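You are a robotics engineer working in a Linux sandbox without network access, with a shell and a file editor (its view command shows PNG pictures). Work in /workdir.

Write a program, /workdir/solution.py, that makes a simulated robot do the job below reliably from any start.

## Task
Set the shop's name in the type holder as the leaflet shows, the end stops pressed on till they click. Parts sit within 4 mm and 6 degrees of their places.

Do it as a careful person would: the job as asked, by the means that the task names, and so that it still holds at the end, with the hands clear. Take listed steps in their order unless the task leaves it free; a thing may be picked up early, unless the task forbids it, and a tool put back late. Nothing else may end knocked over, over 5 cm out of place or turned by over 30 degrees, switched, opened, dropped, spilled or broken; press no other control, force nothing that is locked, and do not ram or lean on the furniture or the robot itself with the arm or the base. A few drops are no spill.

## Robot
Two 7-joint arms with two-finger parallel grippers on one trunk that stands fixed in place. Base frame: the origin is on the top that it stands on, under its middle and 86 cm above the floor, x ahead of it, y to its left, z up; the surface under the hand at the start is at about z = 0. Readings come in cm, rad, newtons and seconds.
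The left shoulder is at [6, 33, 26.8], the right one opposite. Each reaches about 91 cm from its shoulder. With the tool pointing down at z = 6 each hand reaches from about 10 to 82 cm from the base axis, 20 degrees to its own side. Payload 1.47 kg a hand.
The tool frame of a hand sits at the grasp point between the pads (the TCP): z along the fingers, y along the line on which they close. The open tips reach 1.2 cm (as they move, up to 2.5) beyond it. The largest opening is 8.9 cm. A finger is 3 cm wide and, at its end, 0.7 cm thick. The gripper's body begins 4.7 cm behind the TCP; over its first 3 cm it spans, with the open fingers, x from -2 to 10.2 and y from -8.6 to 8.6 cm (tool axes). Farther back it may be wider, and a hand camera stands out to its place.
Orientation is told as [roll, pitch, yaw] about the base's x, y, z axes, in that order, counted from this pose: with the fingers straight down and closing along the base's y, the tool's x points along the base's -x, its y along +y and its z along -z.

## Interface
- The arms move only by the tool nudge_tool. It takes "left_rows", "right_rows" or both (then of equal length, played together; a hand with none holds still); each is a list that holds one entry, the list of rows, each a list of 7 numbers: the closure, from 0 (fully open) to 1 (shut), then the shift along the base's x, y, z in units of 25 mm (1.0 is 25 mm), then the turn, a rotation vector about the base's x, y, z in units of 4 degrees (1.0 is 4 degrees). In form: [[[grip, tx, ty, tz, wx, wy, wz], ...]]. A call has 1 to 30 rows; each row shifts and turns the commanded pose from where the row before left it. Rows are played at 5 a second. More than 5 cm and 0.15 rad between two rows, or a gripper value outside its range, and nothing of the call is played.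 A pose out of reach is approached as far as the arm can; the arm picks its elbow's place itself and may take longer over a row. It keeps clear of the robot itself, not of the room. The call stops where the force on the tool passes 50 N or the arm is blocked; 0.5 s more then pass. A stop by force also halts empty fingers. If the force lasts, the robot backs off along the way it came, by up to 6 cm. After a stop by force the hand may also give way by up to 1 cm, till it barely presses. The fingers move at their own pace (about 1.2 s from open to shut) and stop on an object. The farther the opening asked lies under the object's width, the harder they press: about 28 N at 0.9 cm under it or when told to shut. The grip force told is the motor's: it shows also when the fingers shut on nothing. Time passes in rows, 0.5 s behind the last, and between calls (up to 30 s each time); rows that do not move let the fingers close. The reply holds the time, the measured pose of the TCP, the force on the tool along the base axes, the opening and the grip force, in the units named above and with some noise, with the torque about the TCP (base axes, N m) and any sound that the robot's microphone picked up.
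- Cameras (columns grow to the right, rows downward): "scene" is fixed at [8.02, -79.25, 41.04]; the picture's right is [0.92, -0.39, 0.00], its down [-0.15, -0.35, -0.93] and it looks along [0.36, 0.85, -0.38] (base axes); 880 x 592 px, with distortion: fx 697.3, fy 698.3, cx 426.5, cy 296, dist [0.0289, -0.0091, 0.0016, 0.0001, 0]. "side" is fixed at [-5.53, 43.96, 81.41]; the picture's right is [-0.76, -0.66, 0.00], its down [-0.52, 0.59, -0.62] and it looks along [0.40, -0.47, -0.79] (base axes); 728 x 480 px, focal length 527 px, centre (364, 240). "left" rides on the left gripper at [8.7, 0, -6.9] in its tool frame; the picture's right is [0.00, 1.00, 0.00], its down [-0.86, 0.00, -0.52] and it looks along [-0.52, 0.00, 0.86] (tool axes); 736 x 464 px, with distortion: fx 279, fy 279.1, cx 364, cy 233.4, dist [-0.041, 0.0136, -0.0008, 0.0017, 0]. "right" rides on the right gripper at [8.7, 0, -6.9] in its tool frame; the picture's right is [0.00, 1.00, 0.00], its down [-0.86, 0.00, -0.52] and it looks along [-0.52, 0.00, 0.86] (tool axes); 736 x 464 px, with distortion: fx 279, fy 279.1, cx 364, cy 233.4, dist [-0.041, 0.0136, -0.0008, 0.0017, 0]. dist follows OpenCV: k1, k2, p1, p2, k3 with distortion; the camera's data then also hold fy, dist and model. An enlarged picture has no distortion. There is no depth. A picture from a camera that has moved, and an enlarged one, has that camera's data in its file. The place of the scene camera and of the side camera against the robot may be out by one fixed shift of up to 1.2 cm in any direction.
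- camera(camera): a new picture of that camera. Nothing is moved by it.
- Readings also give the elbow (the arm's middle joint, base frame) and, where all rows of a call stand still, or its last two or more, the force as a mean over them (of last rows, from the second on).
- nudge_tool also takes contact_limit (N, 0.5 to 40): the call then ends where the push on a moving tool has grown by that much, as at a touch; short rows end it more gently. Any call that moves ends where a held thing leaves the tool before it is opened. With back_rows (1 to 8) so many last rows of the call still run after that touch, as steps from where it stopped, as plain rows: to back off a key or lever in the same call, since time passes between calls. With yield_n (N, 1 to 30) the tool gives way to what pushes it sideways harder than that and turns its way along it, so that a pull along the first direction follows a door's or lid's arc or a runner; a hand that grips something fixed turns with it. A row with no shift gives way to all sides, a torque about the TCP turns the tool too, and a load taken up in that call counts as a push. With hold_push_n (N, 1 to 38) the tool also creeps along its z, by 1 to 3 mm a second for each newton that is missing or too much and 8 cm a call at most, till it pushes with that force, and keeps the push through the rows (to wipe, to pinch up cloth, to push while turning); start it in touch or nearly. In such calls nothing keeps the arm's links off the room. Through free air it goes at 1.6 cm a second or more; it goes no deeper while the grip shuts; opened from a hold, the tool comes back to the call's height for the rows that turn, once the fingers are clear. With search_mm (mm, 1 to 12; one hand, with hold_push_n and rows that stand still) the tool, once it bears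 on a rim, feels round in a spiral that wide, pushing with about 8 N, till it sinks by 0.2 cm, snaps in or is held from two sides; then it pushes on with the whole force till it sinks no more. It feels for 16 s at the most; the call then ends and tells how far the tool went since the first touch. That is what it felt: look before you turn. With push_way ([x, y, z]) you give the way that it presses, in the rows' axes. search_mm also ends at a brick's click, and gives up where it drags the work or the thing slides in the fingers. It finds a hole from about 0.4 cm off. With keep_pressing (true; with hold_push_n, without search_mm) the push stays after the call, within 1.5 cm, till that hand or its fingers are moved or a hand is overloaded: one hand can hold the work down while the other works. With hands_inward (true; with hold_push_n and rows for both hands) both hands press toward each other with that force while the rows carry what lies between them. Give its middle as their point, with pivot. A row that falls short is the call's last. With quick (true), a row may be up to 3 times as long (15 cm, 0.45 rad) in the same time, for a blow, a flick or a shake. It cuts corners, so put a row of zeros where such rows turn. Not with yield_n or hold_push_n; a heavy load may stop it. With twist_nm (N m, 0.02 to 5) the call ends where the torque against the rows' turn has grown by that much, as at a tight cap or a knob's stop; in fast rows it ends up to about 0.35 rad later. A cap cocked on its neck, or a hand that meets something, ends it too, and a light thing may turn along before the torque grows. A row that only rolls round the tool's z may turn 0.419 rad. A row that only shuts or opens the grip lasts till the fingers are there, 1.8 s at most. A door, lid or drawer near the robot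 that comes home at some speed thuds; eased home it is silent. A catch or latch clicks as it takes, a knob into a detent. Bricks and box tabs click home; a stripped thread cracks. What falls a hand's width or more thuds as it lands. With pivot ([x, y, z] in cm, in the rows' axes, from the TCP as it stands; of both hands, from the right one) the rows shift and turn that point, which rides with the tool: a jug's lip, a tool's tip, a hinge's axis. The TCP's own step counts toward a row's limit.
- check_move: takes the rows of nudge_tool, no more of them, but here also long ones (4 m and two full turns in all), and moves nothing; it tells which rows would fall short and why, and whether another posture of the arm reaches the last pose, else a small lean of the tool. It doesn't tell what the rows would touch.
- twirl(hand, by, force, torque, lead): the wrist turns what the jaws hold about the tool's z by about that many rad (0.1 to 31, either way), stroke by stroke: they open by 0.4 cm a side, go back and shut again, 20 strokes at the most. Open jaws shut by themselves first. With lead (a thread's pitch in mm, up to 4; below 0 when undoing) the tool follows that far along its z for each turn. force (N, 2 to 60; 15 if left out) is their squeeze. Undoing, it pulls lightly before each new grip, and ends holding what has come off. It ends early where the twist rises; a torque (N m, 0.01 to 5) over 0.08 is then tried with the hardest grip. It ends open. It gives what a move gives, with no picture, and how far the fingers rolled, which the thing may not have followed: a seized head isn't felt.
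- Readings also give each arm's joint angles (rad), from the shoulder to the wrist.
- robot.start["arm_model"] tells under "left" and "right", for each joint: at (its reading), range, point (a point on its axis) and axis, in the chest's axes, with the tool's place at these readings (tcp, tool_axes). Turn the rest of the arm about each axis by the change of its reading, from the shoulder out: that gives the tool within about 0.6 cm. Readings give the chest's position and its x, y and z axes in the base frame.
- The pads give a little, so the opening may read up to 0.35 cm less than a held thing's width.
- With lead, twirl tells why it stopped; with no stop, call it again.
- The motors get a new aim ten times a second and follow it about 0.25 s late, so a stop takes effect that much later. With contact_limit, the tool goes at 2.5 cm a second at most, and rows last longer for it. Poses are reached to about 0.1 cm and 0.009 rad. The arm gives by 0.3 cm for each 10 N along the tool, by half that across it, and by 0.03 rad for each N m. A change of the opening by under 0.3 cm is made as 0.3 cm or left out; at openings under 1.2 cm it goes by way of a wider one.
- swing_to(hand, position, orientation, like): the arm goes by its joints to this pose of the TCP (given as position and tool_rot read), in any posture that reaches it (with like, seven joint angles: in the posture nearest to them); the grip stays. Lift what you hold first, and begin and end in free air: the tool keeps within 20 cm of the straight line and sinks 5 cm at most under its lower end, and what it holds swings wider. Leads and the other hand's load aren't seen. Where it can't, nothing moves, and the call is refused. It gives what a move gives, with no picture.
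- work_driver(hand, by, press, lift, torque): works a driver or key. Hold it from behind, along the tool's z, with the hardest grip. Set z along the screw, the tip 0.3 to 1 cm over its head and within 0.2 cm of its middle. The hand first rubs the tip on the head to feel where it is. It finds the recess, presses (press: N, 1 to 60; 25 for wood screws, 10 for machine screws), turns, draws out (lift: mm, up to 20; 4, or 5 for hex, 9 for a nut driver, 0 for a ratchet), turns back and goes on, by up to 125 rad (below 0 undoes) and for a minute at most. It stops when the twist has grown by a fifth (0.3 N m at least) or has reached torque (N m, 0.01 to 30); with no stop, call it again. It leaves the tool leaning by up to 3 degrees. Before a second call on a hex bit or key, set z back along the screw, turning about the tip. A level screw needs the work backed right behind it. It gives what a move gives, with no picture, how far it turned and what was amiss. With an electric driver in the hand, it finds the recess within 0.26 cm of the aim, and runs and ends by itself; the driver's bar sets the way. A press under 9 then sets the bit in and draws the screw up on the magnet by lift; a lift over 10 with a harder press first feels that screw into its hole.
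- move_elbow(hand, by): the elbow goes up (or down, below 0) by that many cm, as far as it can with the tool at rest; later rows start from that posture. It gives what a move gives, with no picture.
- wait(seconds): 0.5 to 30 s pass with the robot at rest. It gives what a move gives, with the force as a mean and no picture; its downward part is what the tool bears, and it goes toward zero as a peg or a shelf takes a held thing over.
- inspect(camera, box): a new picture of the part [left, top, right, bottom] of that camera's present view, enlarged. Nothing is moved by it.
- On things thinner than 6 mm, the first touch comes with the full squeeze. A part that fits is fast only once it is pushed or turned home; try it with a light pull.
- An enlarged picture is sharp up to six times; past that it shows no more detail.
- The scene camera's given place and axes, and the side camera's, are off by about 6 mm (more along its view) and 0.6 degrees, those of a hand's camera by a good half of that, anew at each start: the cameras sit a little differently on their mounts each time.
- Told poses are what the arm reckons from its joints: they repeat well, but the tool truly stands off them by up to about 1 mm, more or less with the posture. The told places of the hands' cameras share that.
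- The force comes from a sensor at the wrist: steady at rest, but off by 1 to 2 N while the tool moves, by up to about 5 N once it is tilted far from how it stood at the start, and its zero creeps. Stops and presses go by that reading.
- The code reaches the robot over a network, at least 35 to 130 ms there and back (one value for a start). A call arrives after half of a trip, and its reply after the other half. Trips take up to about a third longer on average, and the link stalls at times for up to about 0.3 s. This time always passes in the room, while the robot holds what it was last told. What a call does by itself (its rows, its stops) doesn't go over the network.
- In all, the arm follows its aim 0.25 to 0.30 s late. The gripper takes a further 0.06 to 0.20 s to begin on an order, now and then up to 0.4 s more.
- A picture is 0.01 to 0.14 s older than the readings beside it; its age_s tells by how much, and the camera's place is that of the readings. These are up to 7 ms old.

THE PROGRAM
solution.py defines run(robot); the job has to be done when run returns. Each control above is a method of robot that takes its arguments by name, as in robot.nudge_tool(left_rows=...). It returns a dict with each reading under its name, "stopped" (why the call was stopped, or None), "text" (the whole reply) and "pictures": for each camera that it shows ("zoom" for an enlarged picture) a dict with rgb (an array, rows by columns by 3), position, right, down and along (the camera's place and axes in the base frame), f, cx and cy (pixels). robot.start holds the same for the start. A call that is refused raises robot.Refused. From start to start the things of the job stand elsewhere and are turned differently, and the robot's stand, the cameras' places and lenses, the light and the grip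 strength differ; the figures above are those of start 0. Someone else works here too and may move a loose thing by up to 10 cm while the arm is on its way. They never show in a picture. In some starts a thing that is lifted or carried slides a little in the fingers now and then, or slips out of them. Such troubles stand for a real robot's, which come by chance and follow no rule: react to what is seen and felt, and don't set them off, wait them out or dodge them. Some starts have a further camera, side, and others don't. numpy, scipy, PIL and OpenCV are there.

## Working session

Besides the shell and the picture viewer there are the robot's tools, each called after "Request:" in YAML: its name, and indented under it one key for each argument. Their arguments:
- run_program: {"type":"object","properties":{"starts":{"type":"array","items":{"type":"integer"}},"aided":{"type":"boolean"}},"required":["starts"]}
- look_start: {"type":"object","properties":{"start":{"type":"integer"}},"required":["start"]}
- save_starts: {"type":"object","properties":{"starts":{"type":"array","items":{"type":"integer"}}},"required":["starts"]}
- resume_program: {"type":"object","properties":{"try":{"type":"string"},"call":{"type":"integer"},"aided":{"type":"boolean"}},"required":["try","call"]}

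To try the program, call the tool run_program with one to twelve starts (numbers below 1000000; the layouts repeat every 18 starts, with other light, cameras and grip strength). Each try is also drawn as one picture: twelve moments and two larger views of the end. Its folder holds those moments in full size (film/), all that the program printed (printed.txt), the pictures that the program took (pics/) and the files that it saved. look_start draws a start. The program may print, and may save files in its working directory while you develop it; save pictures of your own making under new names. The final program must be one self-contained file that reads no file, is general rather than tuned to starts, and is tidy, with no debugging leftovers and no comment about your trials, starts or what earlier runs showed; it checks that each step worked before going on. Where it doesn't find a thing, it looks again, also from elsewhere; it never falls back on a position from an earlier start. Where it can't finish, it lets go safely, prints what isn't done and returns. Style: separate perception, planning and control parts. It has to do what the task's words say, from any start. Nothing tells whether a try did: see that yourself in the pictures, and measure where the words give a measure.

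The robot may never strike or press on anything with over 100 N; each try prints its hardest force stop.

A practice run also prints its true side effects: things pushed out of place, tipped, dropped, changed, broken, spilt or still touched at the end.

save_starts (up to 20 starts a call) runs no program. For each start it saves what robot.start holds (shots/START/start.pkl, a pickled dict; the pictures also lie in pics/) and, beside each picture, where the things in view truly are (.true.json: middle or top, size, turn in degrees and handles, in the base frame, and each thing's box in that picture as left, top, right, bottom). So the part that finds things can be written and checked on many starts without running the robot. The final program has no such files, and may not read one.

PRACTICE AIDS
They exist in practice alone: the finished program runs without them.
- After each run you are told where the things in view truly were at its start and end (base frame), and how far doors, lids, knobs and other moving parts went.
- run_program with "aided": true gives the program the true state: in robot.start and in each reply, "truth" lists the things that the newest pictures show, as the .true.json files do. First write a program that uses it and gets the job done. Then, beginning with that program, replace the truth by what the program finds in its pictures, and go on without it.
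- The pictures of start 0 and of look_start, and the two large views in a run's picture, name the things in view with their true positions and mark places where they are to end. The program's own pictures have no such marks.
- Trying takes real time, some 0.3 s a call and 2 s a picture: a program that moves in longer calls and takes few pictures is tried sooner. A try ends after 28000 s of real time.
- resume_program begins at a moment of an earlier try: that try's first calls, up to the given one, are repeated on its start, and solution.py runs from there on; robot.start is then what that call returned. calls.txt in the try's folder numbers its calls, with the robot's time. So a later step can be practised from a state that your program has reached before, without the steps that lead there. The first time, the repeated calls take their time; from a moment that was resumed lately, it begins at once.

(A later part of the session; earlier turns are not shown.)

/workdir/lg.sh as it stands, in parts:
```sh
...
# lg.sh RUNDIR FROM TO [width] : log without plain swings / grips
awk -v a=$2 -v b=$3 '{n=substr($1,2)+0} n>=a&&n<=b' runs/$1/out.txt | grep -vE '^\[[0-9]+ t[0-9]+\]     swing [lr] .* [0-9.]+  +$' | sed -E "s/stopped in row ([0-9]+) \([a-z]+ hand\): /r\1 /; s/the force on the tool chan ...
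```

```bash
cd /workdir && for s in 18 28; do echo == $s; grep -E "MOVE|Setback|TEST|SURVEY|READ|Not set" runs/022_start$s/out.txt | awk '/TEST/{f=1} f' | sed -E 's/ t[0-9]+\]/]/; s/  +/ /g; s/truth (letter )?//; s/ type err/ e/; s/True/T/g; s/False/F/g' | cut -c1-150 | head -42; done
```

```text
== 18
[302] TEST DROP 4 [ 1. -0.5 0. ]
[305] Setback: the R slipped out.
[306] SURVEY {}
[337] READ T R T [30.01 -3.61 3.37] yaw -140.8 tilt 90.8 | r e [ 0.04 0.07 -0.03] yaw -139.0 tilt 90
[337] SURVEYED ['R', 'E', 'diamond', 'N', 'V', 'T', 'A', 'L', 'R'] 2 1005
[337] MOVE R right [ 31.1 -16.21 0.85] up [-1. 0. -0.] -> stage [ 42. -18. 1.25] ax1 op3.3 cost 2.7 tilt 8/65 cpu 33
[359] READ T R T [ 42.38 -18.37 1.05] yaw 120.0 tilt 0.0 | r e [ 0.08 0.13 -0.05] yaw 120.0 tilt 0
[359] MOVE R right [ 42.38 -18.37 1.05] up [-0. -0. 1.] -> stage [ 42. -18. 1.05] ax0 op2.9 cost 0.0 tilt 0/0 cpu 38
[380] READ T R T [ 42.08 -17.85 1.05] yaw 120.1 tilt 0.0 | r e [ 0.08 0.05 -0.05] yaw 120.0 tilt 0
[380] MOVE R right [ 42.08 -17.85 1.05] up [-0. -0. 1.] -> stage [ 42. -18. 1.05] ax0 op2.9 cost 0.0 tilt 0/0 cpu 43
[402] READ T R T [ 42.03 -17.88 1.05] yaw 119.7 tilt 0.0 | r e [ 0.03 0.12 -0.05] yaw 120.0 tilt 0
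[402] MOVE R right [ 42.03 -17.88 1.05] up [-0. 0. 1.] -> stage [ 42. -18. 1.05] ax0 op2.9 cost 0.0 tilt 0/0 cpu 47
[425] READ T R T [ 42.06 -17.84 1.05] yaw 120.3 tilt 0.0 | r e [ 0.06 0.16 -0.05] yaw 120.0 tilt 0
[425] MOVE R right [ 42.06 -17.84 1.05] up [-0. -0. 1.] -> stage [ 42. -18. 1.05] ax0 op2.9 cost 0.0 tilt 0/0 cpu 52
[445] READ T R T [ 42.1 -17.93 1.05] yaw 120.2 tilt 0.0 | r e [-0. 0.07 -0.05] yaw 120.0 tilt 0
[445] MOVE R right [ 42.1 -17.93 1.05] up [-0. 0. 1.] -> stage [ 42. -18. 1.05] ax0 op2.9 cost 0.0 tilt 0/0 cpu 57
[465] READ T R T [ 42. -17.88 1.05] yaw 119.9 tilt 0.0 | r e [-0. 0.12 -0.05] yaw 120.0 tilt 0
[465] MOVE R right [ 42. -17.88 1.05] up [-0. 0. 1.] -> stage [ 42. -18. 1.05] ax0 op2.9 cost 0.0 tilt 0/0 cpu 61
[486] READ T R T [ 42.1 -17.89 1.05] yaw 120.0 tilt 0.0 | r e [ 0.1 0.11 -0.05] yaw 120.0 tilt 0
[486] MOVE R right [ 42.1 -17.89 1.05] up [0. 0. 1.] -> stage [ 42. -18. 1.05] ax0 op2.9 cost 0.0 tilt 0/0 cpu 65
[506] READ T R T [ 42.05 -17.95 1.05] yaw 119.8 tilt 0.0 | r e [ 0.05 0.05 -0.05] yaw 120.0 tilt 0
[506] MOVE R right [ 42.05 -17.95 1.05] up [-0. -0. 1.] -> stage [ 42. -18. 1.05] ax0 op2.9 cost 0.0 tilt 0/0 cpu 70
[527] READ T R T [ 42.02 -17.95 1.05] yaw 119.9 tilt 0.0 | r e [ 0.02 0.05 -0.05] yaw 120.0 tilt 0
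[527] MOVE R right [ 42.02 -17.95 1.05] up [-0. 0. 1.] -> stage [ 42. -18. 1.05] ax0 op2.9 cost 0.0 tilt 0/0 cpu 74
[548] READ T R T [ 42. -17.84 1.05] yaw 119.8 tilt 0.0 | r e [ 0.1 0.16 -0.05] yaw 120.0 tilt 0
[548] MOVE R right [30.01 -3.61 3.37] up [ 0.89 0.46 -0.01] -> stage [ 20. -10. 0.85] ax2 op3.0 cost 5.5 tilt 3/30 cpu 77
[569] READ T R T [ 20.05 -10.02 0.85] yaw -117.0 tilt 90.0 | r e [ 0.05 0.08 -0.05] yaw 91.0 tilt 90
[569] MOVE R right [ 20.05 -10.02 0.85] up [1. 0. 0.] -> stage [ 20. -10. 1.25] ax1 op3.3 cost 2.2 tilt 7/65 cpu 79
[592] READ T R T [ 20.45 -10.24 1.05] yaw -30.0 tilt 0.0 | r e [ 0.05 0.06 -0.05] yaw -30.0 tilt 0
[592] MOVE R right [ 20.45 -10.24 1.05] up [-0. 0. 1.] -> slot [30.89 -5.11 3.25] ax1 op3.3 cost 1.1 tilt 0/0 cpu 81
[609] SURVEY {'afresh': F}
[632] READ F None F [ 30.82 -32.76 2.1 ] yaw 0.0 tilt 0.0 | a e [-0.78 2.64 -0.1 ] yaw 30.0 tilt 11
[639] READ F None F [21.83 25.25 1.1 ] yaw 0.0 tilt 0.0 | e e [ 0.13 -2.65 0.4 ] yaw -129.0 tilt 90
[644] READ F None F [ 0.43 61.47 1.1 ] yaw 0.0 tilt 0.0 | e e [-21.27 33.57 0.4 ] yaw -129.0 tilt 90
[644] SURVEYED ['R', 'E', 'diamond', 'N', 'V', 'T', 'A', 'L'] 2 969
[644] SURVEY {'afresh': T}
[667] READ T A T [ 31.69 -35.36 2.17] yaw 30.3 tilt 10.1 | a e [ 0.08 0.03 -0.04] yaw 30.0 tilt 11
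[673] READ T L T [ 24.42 -35.11 1.05] yaw -145.1 tilt 0.0 | l e [ 0.02 0.09 -0.05] yaw -145.0 tilt 0
[679] READ T N T [ 32.43 -29.04 2.05] yaw -60.4 tilt 0.0 | n e [ 0.03 0.06 -0.05] yaw -61.0 tilt 0
[685] READ T diamond T [ 37.42 -28.33 1.37] yaw -51.0 tilt 28.4 | diamond e [ 0.05 0.1 -0.04] yaw 128.0 tilt 28
[691] READ T R T [ 41.96 -17.87 1.05] yaw 120.1 tilt 0.0 | r e [ 0.06 0.13 -0.05] yaw 120.0 tilt 0
[698] READ T V T [31.29 21.85 2.14] yaw -17.9 tilt 8.8 | v e [ 0. -0.05 -0.06] yaw -18.0 tilt 9
== 28
[271] TEST DROP 2 [0.64 1.16 0. ]
[274] Setback: the diamond slipped out.
[275] SURVEY {}
[307] READ T diamond F [32.19 -2.54 3.72] yaw 23.9 tilt 146.2 | diamond e [ 0.01 -0.19 0.03] yaw -156.0 tilt 123
[307] SURVEYED ['R', 'R', 'V', 'diamond', 'O', 'T', 'E', 'N', 'L', 'A', 'diamond?'] 2 948
[307] MOVE diamond left [16.35 19.88 1.06] up [-0. -1. 0.] -> stage [44. 28. 1.06] ax0 op2.5 cost 0.1 tilt 0/0 cpu 37
[333] READ T diamond T [44.05 28.06 1.06] yaw -119.8 tilt 90.0 | diamond e [-0.04 0.11 -0.04] yaw 60.0 tilt 90
[333] MOVE diamond left [44.05 28.06 1.06] up [ 0. 1. -0.] -> stage [42. 34. 1.32] ax0 op2.5 cost 1.6 tilt 15/58 cpu 38
[355] READ T diamond T [41.94 33.78 1.05] yaw -179.7 tilt 0.0 | diamond e [-0.06 0.08 -0.05] yaw 0.0 tilt 0
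[355] MOVE diamond left [41.94 33.78 1.05] up [0. 0. 1.] -> slot [34.95 -0.58 3.25] ax1 op3.3 cost 5.8 tilt 23/23 cpu 42
[372] MOVE O left [21.21 12.49 2.3 ] up [-0. -0.17 0.99] -> stage [44. 28. 1.05] ax0 op3.1 cost 0.0 tilt 2/7 cpu 49
[392] READ T O T [43.91 27.98 1.05] yaw -150.6 tilt 0.0 | o e [-0.09 0.08 -0.05] yaw -150.0 tilt 0
[392] MOVE O left [43.91 27.98 1.05] up [ 0. -0. 1.] -> stage [44. 28. 1.05] ax0 op3.1 cost 0.0 tilt 0/0 cpu 56
[412] READ T O T [44.05 28.02 1.05] yaw -149.7 tilt 0.0 | o e [-0.05 0.12 -0.05] yaw -150.0 tilt 0
[412] MOVE O left [44.05 28.02 1.05] up [-0. -0. 1.] -> stage [50. 36. 1.05] ax0 op3.1 cost 0.0 tilt 0/0 cpu 64
[433] READ T O T [50.03 35.96 1.05] yaw 29.9 tilt 0.0 | o e [-0.07 0.06 -0.05] yaw -150.0 tilt 0
[433] MOVE O left [50.03 35.96 1.05] up [-0. 0. 1.] -> stage [50. 42. 1.05] ax0 op3.1 cost 0.0 tilt 0/0 cpu 71
[441] Setback: the O slipped out on the way.
[443] SURVEY {}
[465] READ F None F [ 32.93 -22.71 1.1 ] yaw 0.0 tilt 0.0 | r e [-1.17 2.19 0.3 ] yaw 25.0 tilt 90
[470] READ F None F [18.85 25.24 1.1 ] yaw 0.0 tilt 0.0 | v e [ 0.55 -2.46 0.1 ] yaw 83.0 tilt 90
[474] READ F None F [44.72 37.34 1.1 ] yaw 0.0 tilt 0.0 | o e [-1.68 -1.96 0.2 ] yaw 79.0 tilt 90
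[480] READ T O T [46.43 39.47 0.98] yaw -116.9 tilt 90.0 | o e [ 0. 0.07 -0.02] yaw 79.0 tilt 90
[488] READ F None F [50.69 61.53 1.1 ] yaw 0.0 tilt 0.0 | o e [ 4.29 22.23 0.2 ] yaw 79.0 tilt 90
[492] READ F None F [47.59 61.55 1.1 ] yaw 0.0 tilt 0.0 | o e [ 1.19 22.25 0.2 ] yaw 79.0 tilt 90
[500] READ F None F [43.63 61.57 1.1 ] yaw 0.0 tilt 0.0 | o e [-2.77 22.27 0.2 ] yaw 79.0 tilt 90
[504] READ F None F [40.3 61.58 1.1 ] yaw 0.0 tilt 0.0 | o e [-6.1 22.28 0.2 ] yaw 79.0 tilt 90
[508] READ F None F [37. 61.59 1.1 ] yaw 0.0 tilt 0.0 | o e [-9.4 22.29 0.2 ] yaw 79.0 tilt 90
[508] SURVEYED ['R', 'R', 'V', 'T', 'E', 'N', 'L', 'A', 'diamond?', 'O'] 2 912
[508] MOVE O left [46.43 39.47 0.98] up [-1. 0. 0.] -> stage [46. 38. 1.29] ax1 op3.3 cost 1.8 tilt 7/65 cpu 76
[530] READ T O T [45.78 38.32 1.05] yaw -59.6 tilt 0.0 | o e [-0.12 0.02 -0.05] yaw -60.0 tilt 0
[530] MOVE O left [45.78 38.32 1.05] up [-0. -0. 1.] -> stage [46. 44. 1.05] ax0 op3.1 cost 0.0 tilt 0/0 cpu 83
[550] READ T O T [46.11 44.01 1.05] yaw 120.0 tilt 0.0 | o e [ 0.01 0.11 -0.05] yaw -60.0 tilt 0
[550] MOVE O left [46.11 44.01 1.05] up [0. 0. 1.] -> stage [46. 44. 1.05] ax0 op3.1 cost 0.0 tilt 0/0 cpu 90
[570] READ T O T [46.05 44.07 1.05] yaw 120.1 tilt 0.0 | o e [-0.05 0.07 -0.05] yaw -60.0 tilt 0
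[570] MOVE O left [46.05 44.07 1.05] up [-0. -0. 1.] -> stage [46. 44. 1.05] ax0 op3.1 cost 0.0 tilt 0/0 cpu 97
[590] READ T O T [46.07 43.98 1.05] yaw 120.7 tilt 0.0 | o e [-0.03 0.08 -0.05] yaw -60.0 tilt 0
[590] MOVE O left [46.07 43.98 1.05] up [ 0. -0. 1.] -> stage [46. 44. 1.05] ax0 op3.1 cost 0.0 tilt 0/0 cpu 104
[610] READ T O T [46. 43.93 1.05] yaw 149.9 tilt 0.0 | o e [-0.1 0.03 -0.05] yaw -30.0 tilt 0
[610] MOVE O left [46. 43.93 1.05] up [0. 0. 1.] -> stage [46. 44. 1.05] ax0 op3.1 cost 0.0 tilt 0/0 cpu 112
[630] READ T O T [46.06 43.94 1.05] yaw 150.0 tilt 0.0 | o e [-0.04 0.14 -0.05] yaw -30.0 tilt 0
[630] MOVE O left [46.06 43.94 1.05] up [-0. 0. 1.] -> stage [46. 44. 1.05] ax0 op3.1 cost 0.0 tilt 0/0 cpu 119
```

```bash
cd /workdir && ls && wc -l src/*.py && cat build.sh
```

```text
build.sh
exp
lg.sh
pics
runs
shots
show.sh
solution.py
src
start0
tab.py
v
   152 src/a_geometry.py
    94 src/b_facts.py
   192 src/c_view.py
    36 src/d_colour.py
   150 src/e_holder.py
   279 src/f_pieces.py
   175 src/g_bench.py
   118 src/h_arm.py
   126 src/i_space.py
    37 src/j_views.py
   261 src/k_moves.py
   122 src/m_rig.py
    77 src/n_travel.py
   203 src/p_scout.py
   243 src/q_handling.py
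   100 src/r_job.py
     4 src/z_run.py
  2369 total
#!/bin/bash
# build.sh [final | path/to/job_NNNN.pkl]
cd /workdir
if [ "$1" = final ]; then cat src/[a-z]_*.py > solution.py
else
  cat src/[a-y]_*.py exp/dev.py > solution.py
  python3 - "$1" >> solution.py <<'P'
import sys,base64,zlib,re
f=sys.argv[1]
import os; print('SABOTAGE=%s'%os.environ.get('SABOTAGE',0))
print('RESUME=None' if not f else 'RESUME=(%d,%r)'%(int(re.search(r'job_(\d+)',f)[1]),base64.b64encode(zlib.compress(open(f,'rb').read())).decode()))
P
fi
python3 -c "import ast;ast.parse(open('solution.py').read())" && wc -l solution.py
```

```bash
cd /workdir && cat src/r_job.py src/p_scout.py src/z_run.py
```

```text
# --------------------------------------------------------------------------
# The job
# --------------------------------------------------------------------------

class Job:
    MOST_SETBACKS = 40
    MOST_SEARCHES = 4
    MOST_MOVES = 10
    MOST_IMPASSES = 4

    def __init__(self, robot):
        self.troubles = (Setback, robot.Refused, ValueError, cv2.error)
        self.rig = Rig(robot)
        self.bench = Bench([arm.shoulder for arm in self.rig.arms.values()])
        self.travel = Travel(self.rig, self.bench)
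        self.scout = Scout(self.rig, self.bench, self.travel)
        self.handling = Handling(self.rig, self.bench, self.travel, self.scout)
        self.searches = 0
        self.line_checked = False

    def run(self):
        for _ in range(self.MOST_SETBACKS):
            if self.succeeds(self.work):
                break
            self.succeeds(self.handling.put_away)
        for hand in HANDS:
            any(self.succeeds(self.travel.park, hand) for _ in range(2))
        missing = [slot.name for slot in self.bench.open_slots()]
        print("Not set: " + ", ".join(missing) + "." if missing else "The name is set and both end stops have clicked.")

    def succeeds(self, action, *arguments):
        try:
            action(*arguments)
        except self.troubles as trouble:
            print(f"Setback: {trouble}.")
            return False
        return True

    def work(self):
        """Carries on from wherever the job stands, till it is done or a piece can't be found."""
        self.prepare()
        while self.searches <= self.MOST_SEARCHES:
            if self.bench.in_doubt:
                self.scout.survey()
            elif self.rig.pops:
                self.handling.press_again(self.rig.pops.pop())
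            elif self.bench.open_slots():
                self.step(self.bench.open_slots()[0])
            elif not self.line_checked:
                self.line_checked = True
                self.scout.check_line()
            else:
                return

    def prepare(self):
        """Brings both arms to their rests and calibrates their cameras, once."""
        rig, bench = self.rig, self.bench
        bench.leaflet = bench.leaflet or find_leaflet(list(rig.first_views.values()))
        for hand in sorted(HANDS, key=lambda hand: -SIDE[hand] * rig.tool(hand).pos[1]):
            if hand not in self.travel.rest:
                self.travel.park(hand)
        for hand in HANDS:
            if hand not in self.scout.calibrated:
                self.scout.calibrate(hand)

    def step(self, slot):
        """One look or one move toward filling a slot."""
        piece = self.choose(slot)
        if piece is None:
            self.searches += 1
            if self.searches <= self.MOST_SEARCHES:
                self.scout.survey(afresh=self.searches % 2 == 0)
        elif not piece.sure and piece.readings < 2 + piece.moves + piece.face_up:
            self.scout.read(piece)
        elif move := best_move(self.planners(piece), slot):
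            self.handling.carry_out(move)
            self.searches = 0 if move.slot else self.searches
        else:
            piece.impasses += 1
            self.scout.read(piece)
            raise Setback(f"no way was found to take the {slot.name}")

    def choose(self, slot):
        """The handiest piece with this slot's name; after a vain search, also one whose face hasn't been seen."""
        loose = [piece for piece in self.bench.loose()
                 if piece.name and piece.moves < self.MOST_MOVES and piece.impasses < self.MOST_IMPASSES]
        named = [piece for piece in loose if piece.name == slot.name]
        if named:
            return max(named, key=lambda piece: (piece.sure, -len(piece.failed_picks) - piece.impasses, piece.face_up,
                                                 piece.moves, piece.pose.rot[2, 2]))
        unsure = [piece for piece in loose if not (piece.sure or piece.face_up) and piece.dark == (slot.name == STOP)]
        return min(unsure if self.searches > 1 else [], key=lambda piece: abs(WIDTHS[piece.name] - WIDTHS[slot.name]),
                   default=None)

    def planners(self, piece):
        """The hand on the piece's side comes first, but they take turns where picks keep failing."""
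        hands = nearer_first(piece.pose.pos)[::-1 if len(piece.failed_picks) % 4 > 1 else 1]
        return [Planner(hand, self.travel.space(hand, piece), self.rig.joints(hand), self.bench, piece) for hand in hands]


# --------------------------------------------------------------------------
# Control: looking
# --------------------------------------------------------------------------

class Scout:
    """Takes the pictures and keeps the bench up to date."""

    # Camera places (x, y) for the left hand, each with the side of the hand that the camera is on.
    STATIONS = (((25, 46), math.pi / 2), ((36, 28), 0.0), ((25, 5), -math.pi / 2), ((19, 17), math.pi))
    GOOD_FIT = 0.55
    SURE_SPOT = 1.35

    def __init__(self, rig, bench, travel):
        self.rig, self.bench, self.travel = rig, bench, travel
        self.calibrated = set()
        self.surveys = 0
        self.holder_missed = False

    def calibrate(self, hand):
        """Finds how the hand's camera sits, from pictures of the fingers over a plain background."""
        rig, best = self.rig, (0.0, Pose())
        for x, y in ((38, 44), (40, 30), (28, 50), (40, 14), (24, 10)):
            if not self.travel.reach(hand, Pose(upright_tool(math.pi, -0.3), (x, y * SIDE[hand], 13))):
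                continue
            views, openings = [], []
            for opening, box in ((3.0, (272, 250, 456, 366)), (FULL_OPENING, (131, 255, 315, 371)),
                                 (FULL_OPENING, (413, 255, 597, 371))):
                rig.grip(hand, opening)
                views.append(rig.enlarged(hand, box))
                openings.append(rig.opening(hand))
            error, share = fit_mount_error(views, openings)
            best = max(best, (share, error), key=lambda item: item[0])
            if share > 0.95:
                break
        rig.mount_error[hand] = best[1]
        self.calibrated.add(hand)

    def survey(self, afresh=False):
        """Looks over the whole bench, then reads whatever is not where it was known to be, or all afresh."""
        bench, views = self.bench, self._overview()
        bench.leaflet = bench.leaflet or find_leaflet(views)
        plan = self._plan(views)
        bench.trays = max(find_trays(plan), bench.trays, key=len)
        bench.bare_spots = find_bare_spots(plan)
        rough, spots = find_holder(plan), find_spots(plan)
        if rough is not None and (bench.holder is None or self.holder_missed
                                  or np.linalg.norm(rough.pos - bench.holder.pos) > 1.0):
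            if bench.holder is None:
                self._note_spots([spot for spot in spots if spot[2] > self.SURE_SPOT])
            self._locate_holder(rough)
            spots = find_spots(self._plan(views)) if bench.placed() else spots
        if bench.holder is None:
            raise Setback("the type holder wasn't found")
        shown = self._note_spots([spot for spot in spots if spot[2] > self.SURE_SPOT])
        for piece in sorted(bench.loose(), key=lambda piece: piece.pose.pos[1]):
            if afresh or piece.name is None or piece not in shown:
                self.read(piece)
        for spot in spots:
            if spot[2] <= self.SURE_SPOT and len(bench.pieces) < len(ALL_PIECES):
                for piece in self._note_spots([spot]):
                    if piece.name is None:
                        self.read(piece)
        bench.in_doubt = False

    def _overview(self):
        """Pictures from high up all round; each survey takes them from slightly other places."""
        views, veer = [], (0.0, 0.5, -0.5)[self.surveys % 3]
        self.surveys += 1
        for hand in HANDS:
            self.rig.grip(hand, FULL_OPENING)
            for (x, y), azimuth in self.STATIONS:
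                rot = upright_tool(SIDE[hand] * (azimuth + veer), -0.15)
                eye = np.array([x + 4 * abs(veer), SIDE[hand] * (y + 6 * veer), 33])
                if self.travel.reach(hand, Pose(rot, eye - rot @ CAMERA_MOUNT.pos)):
                    views.append(self.rig.picture(hand))
        if not views:
            raise Setback("no view of the bench was reached")
        return views

    def _plan(self, views):
        return Plan(views, (0, 54), (-62, 62), Boxes(self.bench.backdrop()), self.bench.line_boxes())

    def _note_spots(self, spots):
        """The pieces that these spots show; a new one is added for each spot that none explains."""
        bench, shown = self.bench, []
        for place, dark, _ in spots:
            known = [piece for piece in bench.loose()
                     if piece.dark == dark and np.linalg.norm(piece.pose.pos[:2] - place[:2]) < 1.5]
            if not known:
                known = [Piece(np.r_[place[:2], bench.level(place) + 1.1], dark)]
                bench.pieces += known
            shown += known
        return shown

    def _locate_holder(self, rough):
        """Fits the holder from both long sides and tells them apart by the label."""
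        bench, views, known = self.bench, [], self.bench.holder
        bench.holder = rough
        try:
            for attempt, azimuth in enumerate(heading(rough) + np.array([0.5, -0.5, 0.3, -0.7, 0.7, -0.3]) * math.pi):
                view = self._look(rough.pos + 2.5 * EZ, azimuth, 0.6 + 0.1 * (attempt // 2), 27, 9.5, clear=3.0)
                views += [view] if view else []
                if attempt % 2 and views:
                    holder, share = fit_holder(views, rough, bench.blockers(), lengthwise=True)
                    votes = label_votes(views, holder)
                    if share > 0.5 and abs(votes) > (0.25 if attempt < 5 else 0.08):
                        known = flat_pose(*holder.pos[:2], heading(holder) + math.pi * (votes < 0))
                        return
        finally:
            bench.put_holder(known)

    def _look(self, point, azimuth, slant, distance, radius, piece=None, clear=1.8, leeway=0.8):
        """A close-up of a point from about this direction, by the nearer hand if it can; else None."""
        for hand in nearer_first(point):
            options = viewpoints(self.travel.space(hand, piece), self.rig.joints(hand), point, azimuth, slant,
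                                 distance, clear, leeway)
            for posture in itertools.islice(options, 3):
                self.rig.grip(hand, FULL_OPENING)
                if self.travel.go(hand, posture):
                    return self.rig.close_up(hand, point, radius)
        return None

    def _sight(self, view, piece, place, ignored=()):
        return Sight(view, place, piece.dark, Boxes(self.bench.boxes(piece)[1:]), ignored, self.bench.rails())

    def read(self, piece):
        """Measures and names a piece from several sides; it is struck off if it isn't there."""
        bench, sights, reading, misses = self.bench, [], None, 0
        place, slant = piece.pose.pos, 0.85 if piece.dark else 0.72
        count, first = 4 if piece.dark else 3, math.pi + 0.7 * piece.readings
        piece.readings += 1
        for k in range(count + 3):
            azimuth, lean, leeway = first + 2 * math.pi * (k + 0.5 * (k >= count)) / count, slant, 0.8
            if reading is not None and not reading.sure and abs(reading.wanted[2]) < 0.6:
                wanted = reading.wanted
                azimuth, lean, leeway = math.atan2(wanted[1], wanted[0]) + 0.4 * (k % 3 - 1), 1.05, 0.5
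            view = self._look(place, azimuth, lean, 22, 2.8, piece, leeway=leeway)
            sight = view and self._sight(view, piece, place, bench.line_boxes())
            if sight and sight.hull is not None:
                sights.append(sight)
                place = meeting_point(sights, place) if sights[1:] else view.on_level(sight.middle, place[2])[0]
            elif sight:
                misses += 1
                if misses > len(sights) + 1:
                    break
            if k >= count - 1 and sights[1:] and (reading is None or sight is sights[-1]):
                reading = Reading(sights, place, bench.level(place), piece.dark, bench.missing(piece))
                if reading.sure and reading.share > 0.7:
                    break
        others = [other for other in bench.pieces if other is not piece and other.name is not None]
        if (reading is None or reading.share < self.GOOD_FIT
                or any(np.linalg.norm(other.pose.pos - reading.pose.pos) < 1.0 for other in others)):
            bench.strike_off(piece)
            return
        piece.name, piece.sure, piece.turned_by_touch = reading.name, reading.sure, False
        piece.pose = bench.settled(reading.name, reading.pose)
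        piece.slot = bench.slot_under(piece)

    def refit(self, hand, piece, slack, freedoms, least_share, axes=np.eye(3)):
        """A piece's pose from one picture taken where the hand is, or None if it isn't about where it was.

        Each of the freedoms is tried; a later one has to fit clearly better.
        """
        sight = self._sight(self.rig.close_up(hand, piece.pose.pos, 2.4), piece, piece.pose.pos)
        if sight.hull is None:
            return None
        fits = [track_piece(sight, piece.pose, piece.name, slack, freedom, axes) for freedom in freedoms]
        pose, share = fits[np.argmax([share - 0.25 * k for k, (_, share) in enumerate(fits)])]
        return pose if share > least_share else None

    def holder_from(self, hand, point):
        """The holder's pose as this hand sees it in its present posture."""
        bench = self.bench
        view = self.rig.close_up(hand, np.r_[point[:2], HOLDER_FLOOR], 7.0)
        holder, share = fit_holder([view], bench.holder, bench.blockers(), lengthwise=False)
        looked_up, self.holder_missed = self.holder_missed, share < 0.5
        if self.holder_missed and not looked_up:
            bench.in_doubt = True
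            raise Setback("the type holder isn't where it was seen")
        return bench.holder if self.holder_missed else holder

    def sees_set(self, hand, piece, pose):
        """Whether a piece shows in its slot, from where the hand is or else from beside the holder."""
        sight = self._sight(self.rig.close_up(hand, pose.pos, 2.4), piece, pose.pos)
        return shows_piece(sight, pose, piece.name) or not self._unseen([piece], 2.8)

    def check_line(self):
        """Looks at the finished line; a piece that doesn't show in it is read again."""
        for piece in self._unseen([piece for piece in self.bench.placed() if piece.name != STOP], 9.5):
            piece.slot = None
            self.read(piece)

    def _unseen(self, pieces, radius):
        """Those of these set pieces that show in their slots from neither long side of the holder."""
        middle = np.mean([piece.pose.pos for piece in pieces], axis=0) + 2.5 * EZ
        for side in (0.5, -0.5, 0.35, -0.65):
            view = pieces and self._look(middle, heading(self.bench.holder) + side * math.pi, 0.55, 22, radius, clear=1.0)
            if view:
                pieces = [piece for piece in pieces
                          if not shows_piece(self._sight(view, piece, piece.pose.pos), piece.pose, piece.name)]
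        return pieces


def run(robot):
    Job(robot).run()
```

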